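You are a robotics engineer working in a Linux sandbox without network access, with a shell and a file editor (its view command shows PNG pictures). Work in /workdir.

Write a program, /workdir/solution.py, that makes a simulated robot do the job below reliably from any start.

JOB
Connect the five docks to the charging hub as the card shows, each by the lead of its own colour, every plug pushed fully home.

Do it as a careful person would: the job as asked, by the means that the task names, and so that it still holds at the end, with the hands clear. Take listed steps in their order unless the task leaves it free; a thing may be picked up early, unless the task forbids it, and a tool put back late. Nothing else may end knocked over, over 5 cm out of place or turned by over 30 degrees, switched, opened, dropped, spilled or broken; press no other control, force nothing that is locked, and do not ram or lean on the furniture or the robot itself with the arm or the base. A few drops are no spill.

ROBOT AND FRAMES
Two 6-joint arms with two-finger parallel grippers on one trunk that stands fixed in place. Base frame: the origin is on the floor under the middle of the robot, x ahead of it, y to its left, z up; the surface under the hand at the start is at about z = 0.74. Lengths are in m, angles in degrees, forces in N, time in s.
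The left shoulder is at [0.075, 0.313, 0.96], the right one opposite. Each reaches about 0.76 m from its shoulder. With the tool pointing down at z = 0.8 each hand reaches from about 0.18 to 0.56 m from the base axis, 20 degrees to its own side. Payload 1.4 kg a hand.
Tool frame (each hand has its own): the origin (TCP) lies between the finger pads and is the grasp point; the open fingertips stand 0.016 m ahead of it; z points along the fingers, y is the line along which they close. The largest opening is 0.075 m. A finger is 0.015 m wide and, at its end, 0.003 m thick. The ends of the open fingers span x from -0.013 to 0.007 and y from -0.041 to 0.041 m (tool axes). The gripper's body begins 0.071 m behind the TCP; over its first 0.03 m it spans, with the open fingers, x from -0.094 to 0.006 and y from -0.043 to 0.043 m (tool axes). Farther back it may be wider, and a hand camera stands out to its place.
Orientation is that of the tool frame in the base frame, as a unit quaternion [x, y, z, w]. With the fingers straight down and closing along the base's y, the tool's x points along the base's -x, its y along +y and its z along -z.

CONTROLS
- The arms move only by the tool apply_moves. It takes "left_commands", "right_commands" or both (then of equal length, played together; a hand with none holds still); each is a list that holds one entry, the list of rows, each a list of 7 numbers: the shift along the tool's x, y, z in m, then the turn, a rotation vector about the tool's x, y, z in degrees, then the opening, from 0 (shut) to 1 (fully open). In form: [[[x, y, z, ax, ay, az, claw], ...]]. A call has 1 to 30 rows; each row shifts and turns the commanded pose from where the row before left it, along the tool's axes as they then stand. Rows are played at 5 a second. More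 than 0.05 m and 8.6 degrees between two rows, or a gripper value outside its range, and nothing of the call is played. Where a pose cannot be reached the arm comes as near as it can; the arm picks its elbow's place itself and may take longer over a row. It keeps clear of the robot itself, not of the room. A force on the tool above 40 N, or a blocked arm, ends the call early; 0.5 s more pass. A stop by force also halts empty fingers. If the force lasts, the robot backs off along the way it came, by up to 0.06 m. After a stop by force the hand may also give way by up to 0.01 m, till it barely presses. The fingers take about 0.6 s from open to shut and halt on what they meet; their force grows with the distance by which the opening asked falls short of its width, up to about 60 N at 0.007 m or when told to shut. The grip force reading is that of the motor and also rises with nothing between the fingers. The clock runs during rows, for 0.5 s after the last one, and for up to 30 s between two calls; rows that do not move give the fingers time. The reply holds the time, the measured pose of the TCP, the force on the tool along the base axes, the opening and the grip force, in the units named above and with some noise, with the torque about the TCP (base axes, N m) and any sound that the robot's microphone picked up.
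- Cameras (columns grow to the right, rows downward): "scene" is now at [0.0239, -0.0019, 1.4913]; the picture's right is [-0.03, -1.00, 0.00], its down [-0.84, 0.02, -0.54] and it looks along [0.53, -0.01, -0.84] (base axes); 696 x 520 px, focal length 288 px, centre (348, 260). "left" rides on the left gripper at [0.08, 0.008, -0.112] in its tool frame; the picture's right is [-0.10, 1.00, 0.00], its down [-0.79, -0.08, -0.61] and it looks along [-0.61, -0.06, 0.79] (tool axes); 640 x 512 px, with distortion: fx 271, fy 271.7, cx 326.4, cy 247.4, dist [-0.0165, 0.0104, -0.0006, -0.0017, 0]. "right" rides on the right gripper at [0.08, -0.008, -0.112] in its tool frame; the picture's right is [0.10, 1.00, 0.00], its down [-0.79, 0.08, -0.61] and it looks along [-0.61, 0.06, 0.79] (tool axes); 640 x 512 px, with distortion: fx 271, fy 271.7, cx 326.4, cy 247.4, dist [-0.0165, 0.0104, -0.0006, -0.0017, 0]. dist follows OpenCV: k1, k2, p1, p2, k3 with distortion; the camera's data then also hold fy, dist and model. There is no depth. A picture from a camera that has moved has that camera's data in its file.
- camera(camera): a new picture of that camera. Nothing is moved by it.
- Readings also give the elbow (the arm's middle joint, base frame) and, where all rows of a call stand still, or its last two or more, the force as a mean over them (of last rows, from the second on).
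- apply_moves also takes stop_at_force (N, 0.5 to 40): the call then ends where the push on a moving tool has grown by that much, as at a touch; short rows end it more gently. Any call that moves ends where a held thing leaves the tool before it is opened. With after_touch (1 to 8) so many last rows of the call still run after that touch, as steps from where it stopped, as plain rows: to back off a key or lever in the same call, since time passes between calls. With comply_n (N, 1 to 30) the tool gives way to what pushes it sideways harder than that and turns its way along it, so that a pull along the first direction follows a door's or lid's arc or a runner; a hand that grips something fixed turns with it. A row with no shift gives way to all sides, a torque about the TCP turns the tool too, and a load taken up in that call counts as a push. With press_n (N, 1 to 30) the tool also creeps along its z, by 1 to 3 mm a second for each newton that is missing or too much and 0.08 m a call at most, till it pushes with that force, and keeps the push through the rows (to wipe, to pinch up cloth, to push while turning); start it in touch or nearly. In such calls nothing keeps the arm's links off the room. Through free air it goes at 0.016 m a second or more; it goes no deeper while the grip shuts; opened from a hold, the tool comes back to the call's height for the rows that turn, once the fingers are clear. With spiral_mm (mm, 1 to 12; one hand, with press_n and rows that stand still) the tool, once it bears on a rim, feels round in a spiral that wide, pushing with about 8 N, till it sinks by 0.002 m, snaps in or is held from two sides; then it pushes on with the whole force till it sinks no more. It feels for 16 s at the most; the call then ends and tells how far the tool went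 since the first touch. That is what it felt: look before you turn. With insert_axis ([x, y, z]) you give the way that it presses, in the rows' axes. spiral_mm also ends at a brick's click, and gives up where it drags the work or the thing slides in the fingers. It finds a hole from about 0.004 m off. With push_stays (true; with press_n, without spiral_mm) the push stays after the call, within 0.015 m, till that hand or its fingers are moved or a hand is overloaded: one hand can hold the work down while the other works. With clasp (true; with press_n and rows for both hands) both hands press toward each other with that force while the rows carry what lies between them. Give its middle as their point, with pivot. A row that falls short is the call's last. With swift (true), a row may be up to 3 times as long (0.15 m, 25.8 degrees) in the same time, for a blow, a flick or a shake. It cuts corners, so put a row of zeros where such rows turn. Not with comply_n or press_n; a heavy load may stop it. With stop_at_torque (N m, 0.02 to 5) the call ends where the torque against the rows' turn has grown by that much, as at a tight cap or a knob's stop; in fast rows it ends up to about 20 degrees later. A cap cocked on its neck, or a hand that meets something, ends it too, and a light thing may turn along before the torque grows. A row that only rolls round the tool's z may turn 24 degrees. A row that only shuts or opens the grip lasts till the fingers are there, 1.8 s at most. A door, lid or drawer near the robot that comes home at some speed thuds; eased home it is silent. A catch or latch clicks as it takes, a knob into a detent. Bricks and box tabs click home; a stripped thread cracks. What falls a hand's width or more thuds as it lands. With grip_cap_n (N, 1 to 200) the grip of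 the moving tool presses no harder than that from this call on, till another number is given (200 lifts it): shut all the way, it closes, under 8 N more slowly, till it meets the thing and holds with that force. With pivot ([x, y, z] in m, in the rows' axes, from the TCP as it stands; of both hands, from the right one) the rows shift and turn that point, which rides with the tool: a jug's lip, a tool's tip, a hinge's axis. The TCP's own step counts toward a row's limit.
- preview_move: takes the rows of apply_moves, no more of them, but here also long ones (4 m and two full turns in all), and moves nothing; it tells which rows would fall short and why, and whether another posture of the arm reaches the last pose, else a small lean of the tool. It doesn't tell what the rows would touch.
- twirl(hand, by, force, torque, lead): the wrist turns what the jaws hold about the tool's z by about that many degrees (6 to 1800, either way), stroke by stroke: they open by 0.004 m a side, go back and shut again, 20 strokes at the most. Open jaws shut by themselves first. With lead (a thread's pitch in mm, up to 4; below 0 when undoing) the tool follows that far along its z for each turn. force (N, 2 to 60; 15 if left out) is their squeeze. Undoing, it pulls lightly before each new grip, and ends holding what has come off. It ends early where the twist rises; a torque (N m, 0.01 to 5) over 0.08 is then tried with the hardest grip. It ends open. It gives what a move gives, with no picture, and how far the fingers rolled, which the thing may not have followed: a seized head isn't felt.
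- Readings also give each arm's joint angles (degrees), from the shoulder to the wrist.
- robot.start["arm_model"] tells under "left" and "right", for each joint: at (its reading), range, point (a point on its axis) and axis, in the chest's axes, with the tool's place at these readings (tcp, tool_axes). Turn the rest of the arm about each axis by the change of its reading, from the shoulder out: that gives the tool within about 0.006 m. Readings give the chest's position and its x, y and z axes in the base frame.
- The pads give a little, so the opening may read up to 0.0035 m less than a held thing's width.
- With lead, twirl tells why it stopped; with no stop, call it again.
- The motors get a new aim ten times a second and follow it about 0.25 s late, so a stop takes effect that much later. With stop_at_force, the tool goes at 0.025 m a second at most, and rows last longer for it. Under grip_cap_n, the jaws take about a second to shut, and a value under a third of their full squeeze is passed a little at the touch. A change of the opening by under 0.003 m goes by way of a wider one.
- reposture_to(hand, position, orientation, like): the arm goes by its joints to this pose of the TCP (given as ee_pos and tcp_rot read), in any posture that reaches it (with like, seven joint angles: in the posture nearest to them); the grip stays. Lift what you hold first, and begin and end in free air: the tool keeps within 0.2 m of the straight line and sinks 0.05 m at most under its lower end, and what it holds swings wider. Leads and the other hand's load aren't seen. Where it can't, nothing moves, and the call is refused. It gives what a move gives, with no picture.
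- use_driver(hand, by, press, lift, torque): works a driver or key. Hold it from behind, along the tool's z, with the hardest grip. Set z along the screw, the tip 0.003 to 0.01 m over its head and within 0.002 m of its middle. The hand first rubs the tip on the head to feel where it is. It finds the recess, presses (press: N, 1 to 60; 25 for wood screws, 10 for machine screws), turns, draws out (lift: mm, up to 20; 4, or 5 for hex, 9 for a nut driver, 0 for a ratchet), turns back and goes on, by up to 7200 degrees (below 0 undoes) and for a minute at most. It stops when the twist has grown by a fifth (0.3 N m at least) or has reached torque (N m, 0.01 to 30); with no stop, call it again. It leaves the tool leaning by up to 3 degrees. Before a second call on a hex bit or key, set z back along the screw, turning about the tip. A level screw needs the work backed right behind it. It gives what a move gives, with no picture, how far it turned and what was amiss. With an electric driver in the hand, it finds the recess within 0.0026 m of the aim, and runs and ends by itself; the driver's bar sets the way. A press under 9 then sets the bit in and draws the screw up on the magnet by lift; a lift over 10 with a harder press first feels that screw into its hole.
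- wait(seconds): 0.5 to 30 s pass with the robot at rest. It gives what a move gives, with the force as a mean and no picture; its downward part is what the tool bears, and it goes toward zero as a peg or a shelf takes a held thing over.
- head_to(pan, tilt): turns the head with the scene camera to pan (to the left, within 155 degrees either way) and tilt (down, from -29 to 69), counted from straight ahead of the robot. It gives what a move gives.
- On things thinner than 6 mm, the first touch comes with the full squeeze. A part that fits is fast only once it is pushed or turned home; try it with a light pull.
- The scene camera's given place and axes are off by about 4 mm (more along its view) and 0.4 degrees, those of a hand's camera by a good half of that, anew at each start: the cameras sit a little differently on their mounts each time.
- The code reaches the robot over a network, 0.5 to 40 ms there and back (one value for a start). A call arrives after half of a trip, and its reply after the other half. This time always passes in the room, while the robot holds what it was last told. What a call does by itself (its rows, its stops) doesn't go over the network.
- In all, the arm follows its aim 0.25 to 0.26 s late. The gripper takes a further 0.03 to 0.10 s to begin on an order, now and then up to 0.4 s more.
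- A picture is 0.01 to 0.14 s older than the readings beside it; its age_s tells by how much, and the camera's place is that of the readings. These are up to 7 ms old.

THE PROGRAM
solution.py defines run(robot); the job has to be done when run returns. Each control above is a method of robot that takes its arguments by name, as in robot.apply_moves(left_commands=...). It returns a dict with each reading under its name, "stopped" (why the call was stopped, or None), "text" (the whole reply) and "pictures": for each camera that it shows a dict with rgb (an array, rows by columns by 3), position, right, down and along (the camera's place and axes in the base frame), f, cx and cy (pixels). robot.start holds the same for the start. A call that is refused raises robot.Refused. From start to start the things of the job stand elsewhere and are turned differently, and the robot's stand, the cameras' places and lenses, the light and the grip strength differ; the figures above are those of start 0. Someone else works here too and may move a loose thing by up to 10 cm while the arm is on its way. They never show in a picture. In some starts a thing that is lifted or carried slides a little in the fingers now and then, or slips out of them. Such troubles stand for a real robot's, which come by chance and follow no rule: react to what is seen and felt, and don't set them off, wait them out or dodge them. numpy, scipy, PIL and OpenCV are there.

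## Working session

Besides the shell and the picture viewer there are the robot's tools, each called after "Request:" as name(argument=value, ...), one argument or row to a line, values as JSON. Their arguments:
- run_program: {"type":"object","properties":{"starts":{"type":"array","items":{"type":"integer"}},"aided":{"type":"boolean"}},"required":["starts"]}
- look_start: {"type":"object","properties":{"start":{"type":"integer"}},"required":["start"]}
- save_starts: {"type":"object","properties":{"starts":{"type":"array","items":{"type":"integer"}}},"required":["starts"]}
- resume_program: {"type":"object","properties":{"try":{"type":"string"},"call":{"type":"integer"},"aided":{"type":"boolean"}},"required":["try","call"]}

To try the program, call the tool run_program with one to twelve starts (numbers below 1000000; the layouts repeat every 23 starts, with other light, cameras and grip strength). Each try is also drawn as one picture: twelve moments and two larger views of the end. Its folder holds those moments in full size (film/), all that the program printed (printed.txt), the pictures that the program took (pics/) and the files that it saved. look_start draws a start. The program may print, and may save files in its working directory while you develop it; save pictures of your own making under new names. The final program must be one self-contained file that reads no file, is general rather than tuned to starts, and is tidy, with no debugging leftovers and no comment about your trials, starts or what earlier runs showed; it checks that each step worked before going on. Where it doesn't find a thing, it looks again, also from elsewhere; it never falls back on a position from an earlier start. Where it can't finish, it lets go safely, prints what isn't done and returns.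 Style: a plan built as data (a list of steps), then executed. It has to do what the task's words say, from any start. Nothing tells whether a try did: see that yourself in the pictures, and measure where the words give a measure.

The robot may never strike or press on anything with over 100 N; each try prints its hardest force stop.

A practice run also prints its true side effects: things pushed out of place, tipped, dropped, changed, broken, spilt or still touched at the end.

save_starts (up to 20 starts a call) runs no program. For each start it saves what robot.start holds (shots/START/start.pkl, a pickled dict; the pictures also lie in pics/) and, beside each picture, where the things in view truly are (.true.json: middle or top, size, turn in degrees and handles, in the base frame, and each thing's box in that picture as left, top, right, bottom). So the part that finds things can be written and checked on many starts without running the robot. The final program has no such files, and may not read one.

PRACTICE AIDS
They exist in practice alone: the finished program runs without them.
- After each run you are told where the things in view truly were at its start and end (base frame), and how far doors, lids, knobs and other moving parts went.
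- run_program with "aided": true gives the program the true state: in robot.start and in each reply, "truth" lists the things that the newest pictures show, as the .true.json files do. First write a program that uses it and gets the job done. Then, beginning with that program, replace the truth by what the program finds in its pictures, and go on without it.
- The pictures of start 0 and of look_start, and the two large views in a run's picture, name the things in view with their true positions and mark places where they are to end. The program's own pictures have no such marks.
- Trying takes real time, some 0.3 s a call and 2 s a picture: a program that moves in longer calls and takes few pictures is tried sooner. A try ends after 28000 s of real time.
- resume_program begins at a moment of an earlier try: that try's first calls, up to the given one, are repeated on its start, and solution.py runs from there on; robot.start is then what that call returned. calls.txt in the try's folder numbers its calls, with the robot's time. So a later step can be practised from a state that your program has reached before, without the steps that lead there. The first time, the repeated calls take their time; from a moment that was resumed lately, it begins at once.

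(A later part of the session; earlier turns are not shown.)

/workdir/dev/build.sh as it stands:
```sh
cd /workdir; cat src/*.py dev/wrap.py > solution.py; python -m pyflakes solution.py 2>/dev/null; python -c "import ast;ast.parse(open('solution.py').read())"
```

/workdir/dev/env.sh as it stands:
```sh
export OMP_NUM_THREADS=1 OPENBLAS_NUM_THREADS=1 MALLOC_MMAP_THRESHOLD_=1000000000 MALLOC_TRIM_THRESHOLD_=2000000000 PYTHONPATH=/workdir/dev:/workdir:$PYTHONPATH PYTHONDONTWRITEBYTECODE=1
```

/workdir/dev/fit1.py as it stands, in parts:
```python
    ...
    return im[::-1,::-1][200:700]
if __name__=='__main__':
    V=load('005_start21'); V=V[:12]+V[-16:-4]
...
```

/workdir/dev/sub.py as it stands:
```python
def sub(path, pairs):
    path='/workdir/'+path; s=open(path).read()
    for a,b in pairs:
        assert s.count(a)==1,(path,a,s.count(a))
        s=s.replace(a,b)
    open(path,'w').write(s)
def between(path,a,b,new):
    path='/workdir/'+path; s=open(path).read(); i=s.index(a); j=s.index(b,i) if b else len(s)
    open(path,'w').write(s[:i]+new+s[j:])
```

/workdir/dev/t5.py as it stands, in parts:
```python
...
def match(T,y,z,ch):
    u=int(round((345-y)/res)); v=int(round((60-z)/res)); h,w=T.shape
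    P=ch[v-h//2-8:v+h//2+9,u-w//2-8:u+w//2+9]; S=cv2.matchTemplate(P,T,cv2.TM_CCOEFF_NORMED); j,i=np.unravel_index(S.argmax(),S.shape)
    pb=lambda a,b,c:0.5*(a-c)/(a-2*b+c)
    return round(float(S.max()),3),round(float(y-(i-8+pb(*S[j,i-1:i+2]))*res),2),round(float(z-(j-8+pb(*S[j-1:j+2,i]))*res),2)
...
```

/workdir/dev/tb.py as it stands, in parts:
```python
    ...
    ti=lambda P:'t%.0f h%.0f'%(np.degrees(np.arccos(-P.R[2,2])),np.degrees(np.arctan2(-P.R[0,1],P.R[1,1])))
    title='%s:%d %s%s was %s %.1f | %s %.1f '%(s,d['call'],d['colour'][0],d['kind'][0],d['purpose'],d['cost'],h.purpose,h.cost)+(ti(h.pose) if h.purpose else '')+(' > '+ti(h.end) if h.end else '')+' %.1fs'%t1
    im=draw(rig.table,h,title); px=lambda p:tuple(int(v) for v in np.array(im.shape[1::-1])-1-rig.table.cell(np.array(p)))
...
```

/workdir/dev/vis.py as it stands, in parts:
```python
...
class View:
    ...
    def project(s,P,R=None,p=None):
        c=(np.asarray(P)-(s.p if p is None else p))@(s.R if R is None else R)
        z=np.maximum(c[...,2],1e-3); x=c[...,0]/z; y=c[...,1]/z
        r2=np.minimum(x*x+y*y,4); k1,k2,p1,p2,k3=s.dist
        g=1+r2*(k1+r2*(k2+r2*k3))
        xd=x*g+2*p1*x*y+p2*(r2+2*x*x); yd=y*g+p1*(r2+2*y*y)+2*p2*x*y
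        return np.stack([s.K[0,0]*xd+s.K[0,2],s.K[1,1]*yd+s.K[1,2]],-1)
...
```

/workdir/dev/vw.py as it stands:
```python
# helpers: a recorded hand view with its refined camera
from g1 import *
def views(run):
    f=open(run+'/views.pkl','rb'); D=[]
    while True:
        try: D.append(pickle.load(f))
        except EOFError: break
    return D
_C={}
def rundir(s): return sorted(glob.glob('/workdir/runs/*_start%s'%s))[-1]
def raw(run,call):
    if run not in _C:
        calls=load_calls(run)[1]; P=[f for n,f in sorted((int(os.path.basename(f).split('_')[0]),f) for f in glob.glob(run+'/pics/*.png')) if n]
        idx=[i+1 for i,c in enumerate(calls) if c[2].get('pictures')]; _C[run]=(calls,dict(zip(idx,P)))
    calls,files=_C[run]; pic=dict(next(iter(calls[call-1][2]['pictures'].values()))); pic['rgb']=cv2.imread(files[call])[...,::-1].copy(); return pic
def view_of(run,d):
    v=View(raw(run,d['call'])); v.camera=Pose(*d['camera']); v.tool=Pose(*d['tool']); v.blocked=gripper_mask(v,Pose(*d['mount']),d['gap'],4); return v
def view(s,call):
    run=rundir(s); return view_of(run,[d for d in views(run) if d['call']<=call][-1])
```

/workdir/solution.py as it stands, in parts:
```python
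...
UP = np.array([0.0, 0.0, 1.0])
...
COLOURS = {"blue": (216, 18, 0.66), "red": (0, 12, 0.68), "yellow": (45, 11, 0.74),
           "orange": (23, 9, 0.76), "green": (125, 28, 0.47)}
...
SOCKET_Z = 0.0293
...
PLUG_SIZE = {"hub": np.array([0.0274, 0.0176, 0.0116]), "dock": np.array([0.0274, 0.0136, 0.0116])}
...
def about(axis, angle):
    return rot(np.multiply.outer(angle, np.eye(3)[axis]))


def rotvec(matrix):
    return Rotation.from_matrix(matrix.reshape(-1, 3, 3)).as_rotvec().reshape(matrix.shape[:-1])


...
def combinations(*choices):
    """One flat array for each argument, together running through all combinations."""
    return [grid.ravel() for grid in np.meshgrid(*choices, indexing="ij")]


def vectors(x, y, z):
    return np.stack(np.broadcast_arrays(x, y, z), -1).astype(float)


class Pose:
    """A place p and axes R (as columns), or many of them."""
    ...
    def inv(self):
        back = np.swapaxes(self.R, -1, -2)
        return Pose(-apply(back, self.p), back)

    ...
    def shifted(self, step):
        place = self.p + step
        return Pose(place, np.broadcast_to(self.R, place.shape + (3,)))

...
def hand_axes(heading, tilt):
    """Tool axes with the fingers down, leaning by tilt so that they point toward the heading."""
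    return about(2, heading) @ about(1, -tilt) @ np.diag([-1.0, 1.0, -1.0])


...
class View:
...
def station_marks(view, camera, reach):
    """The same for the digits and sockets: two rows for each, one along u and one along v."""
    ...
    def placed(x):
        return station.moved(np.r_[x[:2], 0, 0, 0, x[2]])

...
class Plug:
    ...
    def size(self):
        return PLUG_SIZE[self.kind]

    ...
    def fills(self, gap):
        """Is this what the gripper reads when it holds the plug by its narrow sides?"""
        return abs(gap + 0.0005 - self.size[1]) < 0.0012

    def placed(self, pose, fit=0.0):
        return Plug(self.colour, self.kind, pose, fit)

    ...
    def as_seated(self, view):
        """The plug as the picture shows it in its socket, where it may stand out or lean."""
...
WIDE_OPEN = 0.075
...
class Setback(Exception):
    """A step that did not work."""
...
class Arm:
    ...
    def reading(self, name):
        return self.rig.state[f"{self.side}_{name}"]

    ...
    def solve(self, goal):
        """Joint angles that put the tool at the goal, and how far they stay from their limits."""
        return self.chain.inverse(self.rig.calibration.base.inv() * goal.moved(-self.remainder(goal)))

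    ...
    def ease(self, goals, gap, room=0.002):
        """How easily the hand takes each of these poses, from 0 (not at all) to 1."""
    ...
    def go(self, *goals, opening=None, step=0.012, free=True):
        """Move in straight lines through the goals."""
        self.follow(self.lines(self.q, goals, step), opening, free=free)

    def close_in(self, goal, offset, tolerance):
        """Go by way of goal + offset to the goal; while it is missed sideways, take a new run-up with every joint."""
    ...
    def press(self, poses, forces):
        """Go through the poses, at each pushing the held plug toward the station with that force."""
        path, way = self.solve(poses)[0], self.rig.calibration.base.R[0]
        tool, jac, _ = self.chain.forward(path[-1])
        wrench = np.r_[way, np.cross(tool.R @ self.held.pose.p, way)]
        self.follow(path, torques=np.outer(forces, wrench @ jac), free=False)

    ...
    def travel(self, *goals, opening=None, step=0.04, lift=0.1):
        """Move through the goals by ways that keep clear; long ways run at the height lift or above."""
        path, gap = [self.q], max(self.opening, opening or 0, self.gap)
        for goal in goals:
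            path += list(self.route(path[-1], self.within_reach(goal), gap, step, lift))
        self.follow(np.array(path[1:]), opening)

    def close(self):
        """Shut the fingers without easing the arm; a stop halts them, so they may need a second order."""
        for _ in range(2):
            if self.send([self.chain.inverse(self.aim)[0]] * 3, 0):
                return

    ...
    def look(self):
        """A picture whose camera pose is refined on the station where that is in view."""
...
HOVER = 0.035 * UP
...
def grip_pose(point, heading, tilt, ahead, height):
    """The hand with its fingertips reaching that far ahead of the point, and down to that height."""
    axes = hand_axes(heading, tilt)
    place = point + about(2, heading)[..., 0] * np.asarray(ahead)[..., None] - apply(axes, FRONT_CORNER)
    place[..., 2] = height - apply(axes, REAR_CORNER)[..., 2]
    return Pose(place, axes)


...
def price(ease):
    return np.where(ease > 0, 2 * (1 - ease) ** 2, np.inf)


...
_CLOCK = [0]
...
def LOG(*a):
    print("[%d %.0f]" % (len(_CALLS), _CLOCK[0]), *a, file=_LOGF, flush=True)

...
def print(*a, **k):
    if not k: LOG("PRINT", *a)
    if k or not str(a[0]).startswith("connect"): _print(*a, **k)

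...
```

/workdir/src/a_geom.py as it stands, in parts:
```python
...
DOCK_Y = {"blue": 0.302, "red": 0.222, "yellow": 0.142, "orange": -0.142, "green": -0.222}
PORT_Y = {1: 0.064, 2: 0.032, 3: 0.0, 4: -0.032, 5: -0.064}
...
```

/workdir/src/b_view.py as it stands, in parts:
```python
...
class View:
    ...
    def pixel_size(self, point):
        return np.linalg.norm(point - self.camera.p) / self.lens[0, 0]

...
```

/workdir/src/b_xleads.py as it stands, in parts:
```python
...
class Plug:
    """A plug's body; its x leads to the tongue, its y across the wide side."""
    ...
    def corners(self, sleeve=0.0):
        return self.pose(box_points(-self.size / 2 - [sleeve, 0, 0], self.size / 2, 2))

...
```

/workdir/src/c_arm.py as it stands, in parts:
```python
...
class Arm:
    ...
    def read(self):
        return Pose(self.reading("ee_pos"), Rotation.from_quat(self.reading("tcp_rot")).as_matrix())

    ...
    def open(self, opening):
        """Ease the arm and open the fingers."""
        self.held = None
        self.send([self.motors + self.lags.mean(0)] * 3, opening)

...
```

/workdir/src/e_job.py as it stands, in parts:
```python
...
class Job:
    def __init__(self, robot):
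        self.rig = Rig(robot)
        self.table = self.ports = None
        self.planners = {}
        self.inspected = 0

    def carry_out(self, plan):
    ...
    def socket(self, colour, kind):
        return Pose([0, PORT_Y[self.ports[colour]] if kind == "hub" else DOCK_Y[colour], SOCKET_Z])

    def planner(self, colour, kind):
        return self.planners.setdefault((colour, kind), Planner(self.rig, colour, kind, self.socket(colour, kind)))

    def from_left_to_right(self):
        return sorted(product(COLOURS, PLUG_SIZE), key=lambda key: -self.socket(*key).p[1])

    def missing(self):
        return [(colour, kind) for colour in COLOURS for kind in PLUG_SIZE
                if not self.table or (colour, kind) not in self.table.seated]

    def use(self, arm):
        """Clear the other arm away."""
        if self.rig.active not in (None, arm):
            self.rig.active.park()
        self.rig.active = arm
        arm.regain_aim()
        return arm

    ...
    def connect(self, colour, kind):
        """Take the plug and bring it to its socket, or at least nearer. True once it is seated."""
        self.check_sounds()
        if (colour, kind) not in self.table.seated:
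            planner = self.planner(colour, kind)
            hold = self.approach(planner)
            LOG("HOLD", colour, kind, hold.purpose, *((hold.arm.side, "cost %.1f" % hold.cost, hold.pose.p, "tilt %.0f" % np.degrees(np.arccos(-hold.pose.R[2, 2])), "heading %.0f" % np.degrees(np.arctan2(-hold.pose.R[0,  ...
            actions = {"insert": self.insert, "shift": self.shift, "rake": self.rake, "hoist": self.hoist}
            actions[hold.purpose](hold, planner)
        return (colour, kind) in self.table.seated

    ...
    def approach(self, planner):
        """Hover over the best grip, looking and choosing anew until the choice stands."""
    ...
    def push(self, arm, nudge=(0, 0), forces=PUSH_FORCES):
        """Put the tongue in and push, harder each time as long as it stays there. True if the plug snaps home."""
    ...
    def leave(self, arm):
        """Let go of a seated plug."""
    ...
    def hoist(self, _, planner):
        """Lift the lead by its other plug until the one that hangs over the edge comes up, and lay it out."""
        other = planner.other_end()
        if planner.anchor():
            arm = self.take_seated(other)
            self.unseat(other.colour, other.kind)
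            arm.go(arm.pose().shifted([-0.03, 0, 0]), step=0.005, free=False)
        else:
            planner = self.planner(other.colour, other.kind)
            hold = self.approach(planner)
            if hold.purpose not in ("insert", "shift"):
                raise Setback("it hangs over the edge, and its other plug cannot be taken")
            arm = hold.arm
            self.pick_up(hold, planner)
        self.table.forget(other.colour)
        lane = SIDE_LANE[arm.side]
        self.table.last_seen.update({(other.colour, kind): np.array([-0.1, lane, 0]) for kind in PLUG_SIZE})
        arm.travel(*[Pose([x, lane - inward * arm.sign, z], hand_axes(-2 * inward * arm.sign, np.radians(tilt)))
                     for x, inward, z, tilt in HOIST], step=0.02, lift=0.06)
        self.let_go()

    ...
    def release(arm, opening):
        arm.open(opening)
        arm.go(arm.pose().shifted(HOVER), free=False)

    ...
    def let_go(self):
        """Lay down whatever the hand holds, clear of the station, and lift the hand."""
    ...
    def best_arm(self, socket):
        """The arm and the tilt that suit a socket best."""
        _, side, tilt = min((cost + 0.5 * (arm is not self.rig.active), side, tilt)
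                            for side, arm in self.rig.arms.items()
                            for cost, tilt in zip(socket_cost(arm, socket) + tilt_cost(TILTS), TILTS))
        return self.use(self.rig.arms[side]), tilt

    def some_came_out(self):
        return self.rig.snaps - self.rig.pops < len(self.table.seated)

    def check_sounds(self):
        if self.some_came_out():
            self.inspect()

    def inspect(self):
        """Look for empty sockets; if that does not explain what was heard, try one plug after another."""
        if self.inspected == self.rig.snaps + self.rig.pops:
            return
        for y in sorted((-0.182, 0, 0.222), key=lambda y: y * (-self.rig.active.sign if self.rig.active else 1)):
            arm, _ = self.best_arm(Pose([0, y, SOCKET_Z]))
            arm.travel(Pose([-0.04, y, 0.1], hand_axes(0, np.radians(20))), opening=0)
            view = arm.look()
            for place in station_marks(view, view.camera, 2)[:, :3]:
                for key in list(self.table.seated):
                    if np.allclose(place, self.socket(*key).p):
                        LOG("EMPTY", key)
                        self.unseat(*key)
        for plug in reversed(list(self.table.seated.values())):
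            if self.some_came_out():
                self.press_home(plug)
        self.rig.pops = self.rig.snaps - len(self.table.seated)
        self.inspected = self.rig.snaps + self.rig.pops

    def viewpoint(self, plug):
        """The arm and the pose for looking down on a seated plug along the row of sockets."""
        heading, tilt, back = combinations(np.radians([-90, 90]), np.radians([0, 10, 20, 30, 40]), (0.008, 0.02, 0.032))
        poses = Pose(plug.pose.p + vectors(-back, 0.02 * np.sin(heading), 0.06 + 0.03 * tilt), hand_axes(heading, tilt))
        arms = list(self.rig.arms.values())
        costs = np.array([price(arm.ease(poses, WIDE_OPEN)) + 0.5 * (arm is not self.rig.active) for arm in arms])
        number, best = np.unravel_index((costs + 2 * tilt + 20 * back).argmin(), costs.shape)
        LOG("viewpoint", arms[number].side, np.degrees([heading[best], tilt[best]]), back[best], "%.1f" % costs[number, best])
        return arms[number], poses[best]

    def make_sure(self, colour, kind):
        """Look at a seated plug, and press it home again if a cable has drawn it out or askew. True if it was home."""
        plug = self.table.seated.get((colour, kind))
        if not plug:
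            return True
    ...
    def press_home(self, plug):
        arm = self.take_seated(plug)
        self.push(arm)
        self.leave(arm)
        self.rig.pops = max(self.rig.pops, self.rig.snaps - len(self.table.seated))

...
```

```bash
cd /workdir; . dev/env.sh; cd dev; python - <<'E'
from sub import *
between('src/e_job.py','    def some_came_out(self):',None,'''    def some_came_out(self):
        return self.rig.snaps - self.rig.pops < len(self.table.seated)

    def check_sounds(self):
        """After a pop, look for empty sockets; if that does not explain it, look at one plug after another."""
        if self.some_came_out():
            self.find_empty_sockets()
        for key in reversed(list(self.table.seated)):
            if self.some_came_out():
                self.make_sure(*key)
        self.rig.pops = self.rig.snaps - len(self.table.seated)

    def find_empty_sockets(self):
        for y in sorted((-0.182, 0, 0.222), key=lambda y: y * (-self.rig.active.sign if self.rig.active else 1)):
            arm, _ = self.best_arm(Pose([0, y, SOCKET_Z]))
            arm.travel(Pose([-0.04, y, 0.1], hand_axes(0, np.radians(20))), opening=0)
            view = arm.look()
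            for place in station_marks(view, view.camera, 2)[:, :3]:
                for key in list(self.table.seated):
                    if np.allclose(place, self.socket(*key).p):
                        LOG("EMPTY", key)
                        self.unseat(*key)

    def look_at_seat(self, plug):
        """The plug as it is seen from above, along the row of sockets."""
        heading, tilt, back = combinations(np.radians([-90, 90]), np.radians([0, 10, 20, 30, 40]), (0.008, 0.02, 0.032))
        poses = Pose(plug.pose.p + vectors(-back, 0.02 * np.sin(heading), 0.06 + 0.03 * tilt), hand_axes(heading, tilt))
        arms = list(self.rig.arms.values())
        costs = np.array([2 * price(arm.ease(poses, WIDE_OPEN)) + 0.5 * (arm is not self.rig.active) for arm in arms])
        number, best = np.unravel_index((costs + 2 * tilt + 20 * back).argmin(), costs.shape)
        LOG("viewpoint", arms[number].side, np.degrees([heading[best], tilt[best]]), back[best], "%.1f" % costs[number, best])
        self.use(arms[number]).travel(poses[best], opening=WIDE_OPEN, lift=0.085)
        view = arms[number].look()
        seen = plug.as_seated(view)
        LOG("SEAT", plug.colour, plug.kind, view.fixed, "fit %.2f" % seen.fit, ((seen.front - plug.front) * 1000).round(1), np.degrees(rotvec(seen.pose.R)).round(1))
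        return seen

    def make_sure(self, colour, kind):
        """Look at a seated plug, and press it home again if a cable has drawn it out or askew. True if it was home."""
        plug = self.table.seated.get((colour, kind))
        if not plug or (colour, kind) in self.seen_home:
            return True
        seen = self.look_at_seat(plug)
        there = seen.fit > 0.25
        if there and (plug.front - seen.front)[0] < 0.0013 and abs(seen.pose.yaw) < 0.1:
            self.seen_home.add((colour, kind))
            return True
        arm = self.take_seated(seen if there else plug)
        if arm:
            snaps = self.rig.snaps
            self.push(arm)
            self.rig.snaps = snaps + (self.rig.snaps > snaps and self.some_came_out())
            self.leave(arm)
        elif not there:
            self.unseat(colour, kind)
        return False

    def unseat(self, colour, kind):
        self.table.last_seen[colour, kind] = self.table.seated.pop((colour, kind)).pose.p - [0.06, 0, 0]

    def take_seated(self, plug):
        """Close the fingers on a plug in its socket. Returns the arm, or None if they did not get it."""
        arm, tilt = self.best_arm(self.socket(plug.colour, plug.kind))
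        pose, opening = grip_pose(plug.pose.p, plug.pose.yaw, tilt, 0.005, SOCKET_Z - 0.006), plug.size[1] + 0.01
        arm.travel(pose.shifted(HOVER), opening=opening)
        arm.look()
        arm.close_in(pose.shifted(0.015 * UP), 0.015 * UP, 0.002)
        arm.go(pose, step=0.005, free=False)
        LOG("   at", ((arm.pose().p - pose.p) * 1000).round(1))
        arm.close()
        LOG("PRESS", plug.colour, plug.kind, "gap %.1f" % (arm.gap * 1000), ((arm.pose().p - pose.p) * 1000).round(1))
        if not plug.fills(arm.gap):
            return self.release(arm, opening)
        arm.held = plug.placed(arm.pose().inv() * plug.pose)
        arm.held.pose.p[1] = 0
        return arm


def run(robot):
    job = Job(robot)
    # A step is the number of tries it gets, an action and its arguments.
    finding = [(1, job.park, "left"), (1, job.park, "right"), (2, job.find_scene)]
    survey = [(2, job.calibrate, "right"), (2, job.look_over, 4), (2, job.look_over, 3),
              (2, job.calibrate, "left"), (2, job.look_over, 1), (2, job.look_over, 0), (2, job.read_card)]
    ending = [(3, job.park, "left"), (3, job.park, "right")]
    if job.carry_out(finding) and job.carry_out(survey):
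        plugs = list(product(sorted(COLOURS, key=job.rank), ("hub", "dock")))
        wiring = [(7, job.connect, *plug) for plug in plugs]
        checking = [(3, job.make_sure, *plug) for plug in sorted(plugs, key=lambda plug: job.socket(*plug).p[1])]
        job.carry_out((wiring + checking) * 3)
    job.carry_out(ending)
    job.report()
''')
sub('src/e_job.py',[('''    def from_left_to_right(self):
        return sorted(product(COLOURS, PLUG_SIZE), key=lambda key: -self.socket(*key).p[1])

''',''),
('''        return [(colour, kind) for colour in COLOURS for kind in PLUG_SIZE
                if not self.table or (colour, kind) not in self.table.seated]
''','''        return [key for key in product(COLOURS, PLUG_SIZE) if not self.table or key not in self.table.seated]

    def report(self):
        for colour, kind in product(COLOURS, PLUG_SIZE):
            if (colour, kind) in self.missing():
                print(f"Not done: the {colour} {kind} plug is not connected.")
            elif (colour, kind) not in self.seen_home:
                print(f"Not sure: the {colour} {kind} plug is in its socket, but was not seen fully home.")
        print(f"{len(self.seen_home)} of {len(COLOURS) * len(PLUG_SIZE)} plugs were seen fully home.")
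'''),
('''        self.inspected = 0
''','''        self.seen_home = set()
'''),
('''            planner = self.planner(colour, kind)
            hold = self.approach(planner)
            LOG(''','''            planner = self.planner(colour, kind)
            hold = self.approach(planner)
            self.seen_home.clear()
            LOG('''),
('''            arm = self.take_seated(other)
''','''            arm = self.take_seated(other)
            if not arm:
                raise Setback("it hangs over the edge, and its other plug cannot be taken")
'''),
('''            snaps = self.rig.snaps
            self.push(arm)
            self.rig.snaps = snaps + (self.rig.snaps > snaps and self.some_came_out())
            self.leave(arm)
''','''            self.push(arm)
            self.leave(arm)
'''),
('''        if self.some_came_out():
            self.find_empty_sockets()
''','''        if self.some_came_out():
            self.seen_home.clear()
            self.find_empty_sockets()
''')])
E
cat > disturb.py <<'E'

def _truth(job, colour, kind):
    t = getattr(job.rig.robot, "truth", {}).get(f"{colour} {kind} plug")
    return t and (t["centre"], t["yaw"], t["tilt"])
_ms = Job.look_at_seat
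def look_at_seat(self, plug):
    r = _ms(self, plug)
    LOG("TRUE", plug.colour, plug.kind, _truth(self, plug.colour, plug.kind))
    return r
Job.look_at_seat = look_at_seat
_co = Job.carry_out
def carry_out(self, plan):
    r = _co(self, plan)
    if len(plan) > 20 and _CLOCK[0] < 1000:
        rng = np.random.default_rng(int(self.rig.calibration.station.p[1] * 1e5) % 1000)
        keys = sorted(self.table.seated, key=lambda k: -self.socket(*k).p[1])
        for k in sorted(rng.choice(len(keys), 5, replace=False)):
            plug = self.table.seated[keys[k]]
            try:
                arm = self.take_seated(plug)
                if not arm: continue
                yaw = rng.choice([0, 0, -0.25, 0.25])
                if yaw:
                    goal = Pose(plug.front - [0.003, 0, 0], about(2, yaw)) * Pose([-plug.size[0] / 2, 0, 0]) * arm.held.pose.inv()
                    if arm.solve(goal)[1] > 0.15: arm.go(goal, step=0.002, free=False)
                else:
                    start = arm.pose()
                    for force in (4, 6, 8, 10, 12, 14):
                        arm.press(start.shifted(vectors(np.full(5, -0.002), 0, 0)), -force * np.array([0.5, 1, 1, 0.3, 0]))
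                        if (arm.pose().p - start.p)[0] < -0.002: break
                LOG("DISTURB", keys[k], yaw, ((arm.pose() * arm.held.pose).p - plug.pose.p) * 1000, arm.reading("contact_force"))
                self.leave(arm)
            except Setback as e:
                LOG("DISTURB failed", e); self.let_go()
        self.seen_home.clear()
        _co(self, plan[10:40])
    return r
Job.carry_out = carry_out
_CAP = 1700
E
sh build.sh; cat disturb.py >> ../solution.py
```

```text
(no output)
```

Request:
run_program(
  starts=[8,14,17,5],
  aided=true,
)

```text
start 8: the program ran to its end; ended at 1432 s after 719 calls; force stops 0; side effects: none; picture: runs/036_start8/film.png
truly, at the start (base frame, m): blue charging lead middle [0.353, 0.318, 0.742]; blue hub plug middle [0.334, 0.207, 0.746], turned -168.0 degrees; blue dock plug middle [0.415, 0.226, 0.746], turned -168.0 degrees; red charging lead middle [0.675, 0.437, 0.742]; red hub plug middle [0.647, 0.328, 0.746], turned -172.0 degrees; yellow charging lead middle [0.426, 0.414, 0.743]; yellow hub plug middle [0.385, 0.309, 0.746], turned -180.0 degrees; yellow dock plug middle [0.469, 0.31, 0.746], turned -179.0 degrees; green charging lead middle [0.361, -0.44, 0.742]; green hub plug middle [0.353, -0.328, 0.746], turned -18.0 degrees; green dock plug middle [0.433, -0.353, 0.746], turned -18.0 degrees; orange charging lead middle [0.684, -0.364, 0.742]; orange hub plug middle [0.673, -0.252, 0.746], turned -16.0 degrees; orange dock plug middle [0.753, -0.277, 0.746], turned -16.0 degrees; cordless pepper mill middle [0.559, 0.152, 0.862], turned -90.0 degrees; cordless salt mill middle [0.559, 0.232, 0.862], turned -90.0 degrees
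truly, at the end (base frame, m): blue charging lead middle [0.378, 0.097, 0.748]; blue hub plug middle [0.47, -0.038, 0.77], turned -90.0 degrees; blue dock plug middle [0.469, 0.232, 0.77], turned -90.0 degrees; red charging lead middle [0.365, 0.093, 0.749]; red hub plug middle [0.47, -0.006, 0.77], turned -90.0 degrees; red dock plug middle [0.469, 0.152, 0.77], turned -90.0 degrees; yellow charging lead middle [0.375, -0.053, 0.748]; yellow hub plug middle [0.47, -0.102, 0.77], turned -90.0 degrees; yellow dock plug middle [0.47, 0.072, 0.771], turned -90.0 degrees; green charging lead middle [0.384, -0.25, 0.752]; green hub plug middle [0.47, -0.135, 0.77], turned -88.0 degrees; green dock plug middle [0.471, -0.292, 0.77], turned -90.0 degrees; orange charging lead middle [0.376, -0.192, 0.749]; orange hub plug middle [0.47, -0.07, 0.77], turned -90.0 degrees; orange dock plug middle [0.469, -0.212, 0.77], turned -90.0 degrees; cordless wine opener middle [0.559, -0.292, 0.875], turned -90.0 degrees
10 of 10 plugs were seen fully home.

start 14: the program ran to its end; ended at 891 s after 466 calls; force stops 0; side effects: none; picture: runs/036_start14/film.png
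truly, at the start (base frame, m): blue charging lead middle [0.41, 0.295, 0.745]; blue hub plug middle [0.321, 0.194, 0.746], turned -174.0 degrees; blue dock plug middle [0.404, 0.204, 0.746], turned -174.0 degrees; red charging lead middle [0.689, 0.395, 0.742]; red hub plug middle [0.644, 0.292, 0.746], turned 178.0 degrees; red dock plug middle [0.728, 0.291, 0.746], turned 178.0 degrees; yellow charging lead middle [0.331, 0.364, 0.742]; yellow hub plug middle [0.338, 0.253, 0.746], turned -155.0 degrees; yellow dock plug middle [0.414, 0.288, 0.746], turned -155.0 degrees; green charging lead middle [0.348, -0.44, 0.742]; green hub plug middle [0.323, -0.331, 0.746], turned -9.0 degrees; green dock plug middle [0.406, -0.344, 0.746], turned -9.0 degrees; orange charging lead middle [0.633, -0.478, 0.742]; cordless salt mill middle [0.559, 0.232, 0.862], turned -90.0 degrees; cordless pepper mill middle [0.559, 0.152, 0.862], turned -90.0 degrees; cordless milk whisk middle [0.559, 0.072, 0.872], turned -90.0 degrees
truly, at the end (base frame, m): blue charging lead middle [0.426, 0.187, 0.75]; blue hub plug middle [0.47, -0.038, 0.77], turned -90.0 degrees; blue dock plug middle [0.469, 0.232, 0.77], turned -90.0 degrees; red charging lead middle [0.37, 0.115, 0.75]; red hub plug middle [0.47, -0.006, 0.77], turned -91.0 degrees; red dock plug middle [0.469, 0.152, 0.77], turned -90.0 degrees; yellow charging lead middle [0.366, -0.021, 0.748]; yellow hub plug middle [0.47, -0.102, 0.77], turned -90.0 degrees; yellow dock plug middle [0.471, 0.072, 0.77], turned -91.0 degrees; green charging lead middle [0.37, -0.207, 0.749]; green hub plug middle [0.47, -0.134, 0.77], turned -90.0 degrees; green dock plug middle [0.471, -0.292, 0.77], turned -90.0 degrees;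 orange charging lead middle [0.37, -0.181, 0.75]; orange hub plug middle [0.47, -0.07, 0.77], turned -90.0 degrees; orange dock plug middle [0.469, -0.212, 0.77], turned -89.0 degrees; cordless wine opener middle [0.559, -0.292, 0.875], turned -90.0 degrees
10 of 10 plugs were seen fully home.

start 17: the program ran to its end; ended at 1088 s after 540 calls; force stops 0; side effects: none; picture: runs/036_start17/film.png
truly, at the start (base frame, m): blue charging lead middle [0.415, 0.256, 0.743]; blue hub plug middle [0.324, 0.169, 0.746], turned 174.0 degrees; blue dock plug middle [0.407, 0.162, 0.746], turned 174.0 degrees; red charging lead middle [0.675, 0.321, 0.742]; red hub plug middle [0.587, 0.251, 0.746], turned 150.0 degrees; yellow charging lead middle [0.374, 0.364, 0.742]; yellow hub plug middle [0.312, 0.271, 0.746], turned 169.0 degrees; yellow dock plug middle [0.395, 0.254, 0.746], turned 169.0 degrees; green charging lead middle [0.444, -0.578, 0.742]; green hub plug middle [0.409, -0.471, 0.746], turned -3.0 degrees; green dock plug middle [0.492, -0.476, 0.746], turned -3.0 degrees; orange charging lead middle [0.56, -0.531, 0.743]; orange hub plug middle [0.513, -0.418, 0.746], turned -13.0 degrees; orange dock plug middle [0.594, -0.438, 0.746], turned -13.0 degrees; cordless flashlight middle [0.559, -0.262, 0.854], turned -90.0 degrees; cordless wine opener middle [0.559, -0.342, 0.875], turned -90.0 degrees
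truly, at the end (base frame, m): blue charging lead middle [0.407, 0.121, 0.753]; blue hub plug middle [0.47, -0.088, 0.77], turned -90.0 degrees; blue dock plug middle [0.469, 0.182, 0.77], turned -89.0 degrees; red charging lead middle [0.368, 0.056, 0.749]; red hub plug middle [0.47, -0.056, 0.77], turned -90.0 degrees; red dock plug middle [0.469, 0.102, 0.77], turned -90.0 degrees; yellow charging lead middle [0.376, -0.072, 0.748]; yellow hub plug middle [0.47, -0.152, 0.77], turned -89.0 degrees; yellow dock plug middle [0.471, 0.022, 0.77], turned -90.0 degrees; green charging lead middle [0.374, -0.244, 0.748]; green hub plug middle [0.47, -0.184, 0.77], turned -90.0 degrees; green dock plug middle [0.471, -0.342, 0.77], turned -90.0 degrees; orange charging lead middle [0.373, -0.231, 0.751]; orange hub plug middle [0.47, -0.12, 0.77], turned -89.0 degrees; orange dock plug middle [0.469, -0.262, 0.77], turned -90.0 degrees; cordless wine opener middle [0.559, -0.342, 0.875], turned -90.0 degrees
10 of 10 plugs were seen fully home.

start 5: the program ran to its end; ended at 954 s after 506 calls; force stops 0; side effects: none; picture: runs/036_start5/film.png
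truly, at the start (base frame, m): blue charging lead middle [0.515, 0.452, 0.742]; blue hub plug middle [0.449, 0.361, 0.746], turned 166.0 degrees; blue dock plug middle [0.53, 0.342, 0.746], turned 166.0 degrees; red charging lead middle [0.747, 0.365, 0.742]; yellow charging lead middle [0.382, 0.26, 0.742]; yellow hub plug middle [0.32, 0.167, 0.746], turned 168.0 degrees; yellow dock plug middle [0.402, 0.149, 0.746], turned 168.0 degrees; green charging lead middle [0.476, -0.457, 0.742]; green hub plug middle [0.386, -0.386, 0.746], turned 31.0 degrees; green dock plug middle [0.461, -0.347, 0.746], turned 31.0 degrees; orange charging lead middle [0.558, -0.528, 0.744]; orange hub plug middle [0.552, -0.417, 0.746], turned -10.0 degrees; orange dock plug middle [0.628, -0.449, 0.746], turned -26.0 degrees; cordless pepper mill middle [0.559, 0.152, 0.862], turned -90.0 degrees; cordless flashlight middle [0.559, -0.212, 0.854], turned -90.0 degrees; cordless salt mill middle [0.559, 0.232, 0.862], turned -90.0 degrees
truly, at the end (base frame, m): blue charging lead middle [0.371, 0.095, 0.752]; blue hub plug middle [0.47, -0.038, 0.77], turned -90.0 degrees; blue dock plug middle [0.469, 0.232, 0.77], turned -89.0 degrees; red charging lead middle [0.368, 0.119, 0.753]; red hub plug middle [0.47, -0.006, 0.77], turned -89.0 degrees; red dock plug middle [0.469, 0.152, 0.77], turned -90.0 degrees; yellow charging lead middle [0.365, -0.015, 0.748]; yellow hub plug middle [0.47, -0.102, 0.77], turned -90.0 degrees; yellow dock plug middle [0.471, 0.072, 0.77], turned -90.0 degrees; green charging lead middle [0.37, -0.22, 0.748]; green hub plug middle [0.47, -0.134, 0.77], turned -89.0 degrees; green dock plug middle [0.469, -0.293, 0.77], turned -87.0 degrees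; orange charging lead middle [0.368, -0.178, 0.751]; orange hub plug middle [0.47, -0.07, 0.769], turned -90.0 degrees; orange dock plug middle [0.469, -0.212, 0.77], turned -90.0 degrees; cordless wine opener middle [0.559, -0.292, 0.875], turned -90.0 degrees
10 of 10 plugs were seen fully home.
```

```bash
cd /workdir; cat > dev/seats.py <<'E'
import sys,re,glob
for s in sys.argv[2:]:
    f=glob.glob(f'/workdir/runs/{sys.argv[1]}_start{s}/log.txt')[0]; L=open(f).read().splitlines(); print('==',s)
    for i,l in enumerate(L):
        if ' SEAT ' in l:
            t=L[i+1].split('(')[-1] if 'TRUE' in L[i+1] else ''
            m=re.match(r'\[(\d+) \d+\] SEAT (\w+) (\w+) (\w+) fit (\S+) \[(.*?)\] \[(.*?)\]',l); x=[float(v) for v in m[6].split()]; a=[float(v) for v in m[7].split()]
            print(m[1],m[2][0]+m[3][0],m[4][0],m[5],x[0],a[2],'|',re.sub(r'[\[\],)]','',t),end=' ;; ' )
        elif 'PRESS' in l or 'DISTURB' in l or 'pop' in l or 'PRINT' in l or '!!' in l: print('\n   ',l[:110])
E
python dev/seats.py 036 5 17 | grep -v '^$'
```

```text
== 5
278 gd F 0.53 0.5 -6.2 | 0.471 -0.292 0.77 -90.0 90 ;; 
    [283 531] PRESS green dock gap 12.9 [-0.3 -0.8 -0. ]
290 gd F 0.58 0.4 -5.5 | 0.471 -0.292 0.77 -90.0 90 ;; 293 od F 0.86 1.2 2.7 | 0.469 -0.212 0.77 -89.0 90 ;; 295 gh F 0.64 1.1 -0.5 | 0.47 -0.134 0.77 -90.0 90 ;; 297 yh F 0.55 1.6 -0.6 | 0.47 -0.102 0.77 -90.0 91 ;; 299 oh F 0.57 2.0 0.4 | 0.47 -0.07 0.77 -89.0 90 ;; 301 bh F 0.49 2.0 -2.7 | 0.47 -0.038 0.77 -90.0 90 ;; 303 rh F 0.51 2.3 -2.5 | 0.47 -0.006 0.77 -92.0 90 ;; 306 yd T 0.95 -0.9 -0.3 | 0.471 0.072 0.77 -90.0 90 ;; 308 rd T 0.84 -0.6 -0.6 | 0.469 0.152 0.77 -90.0 90 ;; 311 bd T 0.92 -1.0 2.2 | 0.469 0.232 0.77 -89.0 90 ;; 
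    [316 601] PRESS red hub gap 17.2 [-1.  -0.2  0.3]
    [321 611]     heard: pop
    [321 611] DISTURB ('red', 'hub') 0.0 [-16.415    0.4268  -2.6871] [-2.2, 1.1, 0.0]
    [328 620] PRESS blue hub gap 17.1 [0.6 0.5 0.7]
    [333 630] DISTURB ('blue', 'hub') 0.0 [-3.6462  0.0134  0.7983] [0.3, -0.9, -2.0]
    [340 639] PRESS orange hub gap 16.9 [-0.7 -0.1  1.9]
    [345 648] DISTURB ('orange', 'hub') 0.0 [-3.3541 -0.4925  0.3214] [-0.5, 1.0, 0.1]
    [353 665] PRESS green hub gap 17.0 [ 1.   0.3 -1.2]
    [357 672] DISTURB ('green', 'hub') 0.0 [-2.0119  0.2823 -0.2376] [2.9, 0.0, -3.4]
    [364 682] PRESS green dock gap 13.2 [0.6 0.6 0.3]
    [365 684] DISTURB ('green', 'dock') 0.25 [-1.0155 -3.5365 -0.4176] [3.7, 0.7, -7.9]
369 gd F 0.69 -1.2 0.3 | 0.469 -0.293 0.77 -87.0 90 ;; 372 od F 0.89 1.1 2.0 | 0.469 -0.212 0.77 -90.0 90 ;; 374 gh F 0.77 -0.5 1.1 | 0.468 -0.134 0.77 -89.0 90 ;; 376 yh F 0.58 1.5 -0.0 | 0.47 -0.102 0.77 -90.0 91 ;; 378 oh F 0.77 -1.4 0.3 | 0.467 -0.07 0.77 -89.0 90 ;; 
    [383 713] PRESS orange hub gap 16.9 [0.3 0.1 0.6]
390 oh F 0.64 1.2 0.2 | 0.47 -0.07 0.769 -90.0 93 ;; 392 bh F 0.69 -1.5 -0.8 | 0.467 -0.038 0.77 -90.0 90 ;; 
    [401 746] PRESS blue hub gap 17.1 [1.  0.9 1.3]
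408 bh F 0.59 1.9 -0.1 | 0.47 -0.038 0.77 -90.0 91 ;; 410 rh F 0.01 0.0 10.6 | 0.449 -0.007 0.746 -97.0 89 ;; 
    [415 776] PRESS red hub gap 0.0 [-0.8  0.5 -1.4]
420 yd T 0.95 -0.8 -0.3 | 0.471 0.072 0.77 -90.0 90 ;; 422 rd T 0.84 -0.5 -0.6 | 0.469 0.152 0.77 -90.0 90 ;; 425 bd T 0.93 -1.0 1.5 | 0.469 0.232 0.77 -89.0 90 ;; 467 gd F 0.66 -1.2 -0.3 | 0.469 -0.293 0.77 -87.0 90 ;; 470 od F 0.75 0.9 2.4 | 0.469 -0.212 0.77 -90.0 91 ;; 472 gh F 0.86 -1.7 1.3 | 0.468 -0.134 0.77 -89.0 91 ;; 
    [481 899] PRESS green hub gap 17.0 [-1.   0.1 -0.3]
488 gh F 0.69 0.6 1.5 | 0.47 -0.134 0.77 -89.0 92 ;; 490 yh F 0.57 1.0 0.8 | 0.47 -0.102 0.77 -90.0 91 ;; 492 oh F 0.69 0.4 0.9 | 0.47 -0.07 0.769 -90.0 93 ;; 494 bh F 0.67 0.8 0.1 | 0.47 -0.038 0.77 -90.0 91 ;; 496 rh F 0.62 1.0 0.1 | 0.47 -0.006 0.77 -89.0 89 ;; 499 yd T 0.96 -1.0 -0.1 | 0.471 0.072 0.77 -90.0 90 ;; 501 rd T 0.79 -0.3 -0.7 | 0.469 0.152 0.77 -90.0 90 ;; 504 bd T 0.92 -1.1 1.4 | 0.469 0.232 0.77 -89.0 91 ;; 
    [506 954] PRINT 10 of 10 plugs were seen fully home.
== 17
279 gd F 0.75 -0.4 -2.6 | 0.471 -0.342 0.77 -90.0 90 ;; 282 od F 0.51 -0.9 4.6 | 0.469 -0.262 0.77 -90.0 91 ;; 284 gh F 0.63 -1.4 1.5 | 0.47 -0.184 0.77 -90.0 89 ;; 
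    [289 517] PRESS green hub gap 16.9 [0.6 1.7 0.2]
296 gh F 0.64 -1.3 1.3 | 0.47 -0.184 0.77 -90.0 91 ;; 298 yh F 0.76 -3.1 -0.1 | 0.469 -0.152 0.769 -91.0 94 ;; 
    [303 546] PRESS yellow hub gap 17.1 [0.3 0.3 0.6]
310 yh F 0.72 0.7 1.8 | 0.47 -0.152 0.77 -89.0 91 ;; 312 oh F 0.54 -2.6 3.0 | 0.47 -0.121 0.77 -88.0 90 ;; 
    [317 576] PRESS orange hub gap 16.8 [0.2 0.7 0.2]
324 oh F 0.71 -2.3 0.6 | 0.47 -0.12 0.77 -90.0 91 ;; 
    [329 604] PRESS orange hub gap 17.0 [-0.8  1.1 -1. ]
336 oh F 0.73 -2.1 1.0 | 0.47 -0.12 0.77 -90.0 90 ;; 
    [341 631] PRESS orange hub gap 17.1 [ 0.2  2.  -1.1]
348 bh F 0.69 -2.9 -1.9 | 0.47 -0.088 0.77 -92.0 90 ;; 
    [353 659] PRESS blue hub gap 17.2 [1.1 1.8 0.8]
360 bh F 0.68 -2.6 1.3 | 0.47 -0.088 0.77 -89.0 91 ;; 
    [365 687] PRESS blue hub gap 17.3 [ 0.7 -0.9 -0.4]
372 bh F 0.72 -2.2 0.8 | 0.47 -0.088 0.77 -90.0 90 ;; 
    [377 715] PRESS blue hub gap 17.1 [-1.2  1.  -0.3]
384 rh F 0.71 -2.7 -0.3 | 0.47 -0.056 0.77 -90.0 90 ;; 
    [389 744] PRESS red hub gap 17.2 [-0.5  0.7  1.2]
396 rh F 0.71 -2.2 1.3 | 0.47 -0.056 0.77 -89.0 91 ;; 
    [401 772] PRESS red hub gap 16.9 [1.6 1.2 0.6]
408 rh F 0.72 -2.4 0.6 | 0.47 -0.056 0.77 -90.0 91 ;; 
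    [419 807] PRESS red hub gap 17.0 [0.2 0.3 1. ]
426 yd T 0.92 -0.6 0.3 | 0.471 0.022 0.77 -90.0 90 ;; 428 rd F 0.30 -2.8 -8.3 | 0.469 0.102 0.77 -90.0 90 ;; 
    [435 842] PRESS red dock gap 13.2 [ 0.2 -0.5  0.7]
442 rd T 0.92 -0.3 0.3 | 0.469 0.102 0.77 -90.0 90 ;; 445 bd T 0.96 -0.8 1.1 | 0.469 0.182 0.77 -89.0 90 ;; 448 oh F 0.70 -1.7 1.4 | 0.47 -0.12 0.77 -89.0 90 ;; 
    [453 889] PRESS orange hub gap 16.9 [ 0.9  0.5 -0.3]
460 oh F 0.71 -1.7 0.9 | 0.47 -0.12 0.77 -90.0 91 ;; 
    [465 916] PRESS orange hub gap 17.2 [-0.7  0.8 -2.6]
472 oh F 0.70 -1.8 0.5 | 0.47 -0.12 0.77 -90.0 90 ;; 
    [477 945] PRESS orange hub gap 17.0 [-0.8  1.7 -1.7]
484 bh F 0.69 -2.0 0.6 | 0.47 -0.088 0.77 -90.0 91 ;; 
    [489 972] PRESS blue hub gap 17.1 [ 1.9 -0.5 -1.3]
496 bh F 0.68 -1.1 -0.2 | 0.47 -0.088 0.77 -90.0 91 ;; 498 rh F 0.63 -1.4 1.4 | 0.47 -0.056 0.77 -90.0 90 ;; 
    [503 1003] PRESS red hub gap 16.9 [-1.1  0.9 -2.4]
510 rh F 0.70 -2.0 0.5 | 0.47 -0.056 0.77 -90.0 90 ;; 
    [515 1031] PRESS red hub gap 17.1 [2.2 2.2 2.2]
522 rh F 0.73 -2.3 0.3 | 0.47 -0.056 0.77 -90.0 91 ;; 
    [529 1061] PRESS red hub gap 16.6 [0.  1.3 0.7]
536 oh F 0.68 -0.7 2.0 | 0.47 -0.12 0.77 -89.0 90 ;; 538 rh F 0.47 -1.1 2.2 | 0.47 -0.056 0.77 -90.0 91 ;; 
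    [540 1088] PRINT 10 of 10 plugs were seen fully home.
```

```bash
cd /workdir; . dev/env.sh; cd dev; cat > st1.py <<'E'
from vw import *
import sys,re
PORTS={'blue':2,'red':1,'yellow':4,'green':5,'orange':3}
def nominal(c,k): return Plug(c,k,Pose([-0.0137,PORT_Y[PORTS[c]] if k=='hub' else DOCK_Y[c],SOCKET_Z]))
def cases(run):
    L=open(run+'/log.txt').read().splitlines(); out=[]
    for i,l in enumerate(L):
        m=re.match(r'\[(\d+) \d+\] SEAT (\w+) (\w+) (\w+) fit',l)
        if m:
            t=eval('('+L[i+1].split('(')[-1]) if 'TRUE' in L[i+1] and '(' in L[i+1] else None
            out.append((int(m[1]),m[2],m[3],t))
    return out
if __name__=='__main__':
  ims=[]
  for a in sys.argv[1:]:
    if ':' in a: s,a=a.split(':')
    run=rundir(s); call,c,k,t=[x for x in cases(run) if x[0]==int(a)][0]; v=view(s,call); plug=nominal(c,k); p=plug.front
    uv=v.project(p); kk=int(0.05/v.pixel_size(p)); z=400/(2*kk); M=np.array([[-z,0,200+z*uv[0]],[0,-z,200+z*uv[1]]])
    im=cv2.warpAffine(raw(run,call)['rgb'][...,::-1],M,(400,400),flags=cv2.INTER_CUBIC)
    top=0.056 if k=='hub' else 0.0454
    for q in v.project(np.vstack([plug.corners(),[(0,p[1]+y,zz) for y in (-0.02,0.02) for zz in (0,top)]])): cv2.circle(im,tuple(np.round(M@np.r_[q,1]).astype(int)),1,(255,0,255),-1)
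    cv2.putText(im,'%s:%d %s'%(s,call,t[0][0]),(3,14),0,0.5,(255,0,255),1); ims.append(im)
  while len(ims)%4: ims.append(0*ims[0])
  cv2.imwrite('v.png',np.vstack([np.hstack(ims[i:i+4]) for i in range(0,len(ims),4)]))
E
python st1.py 5:278 293 297 374 378 17:324 428 282
```

```text
(no output)
```

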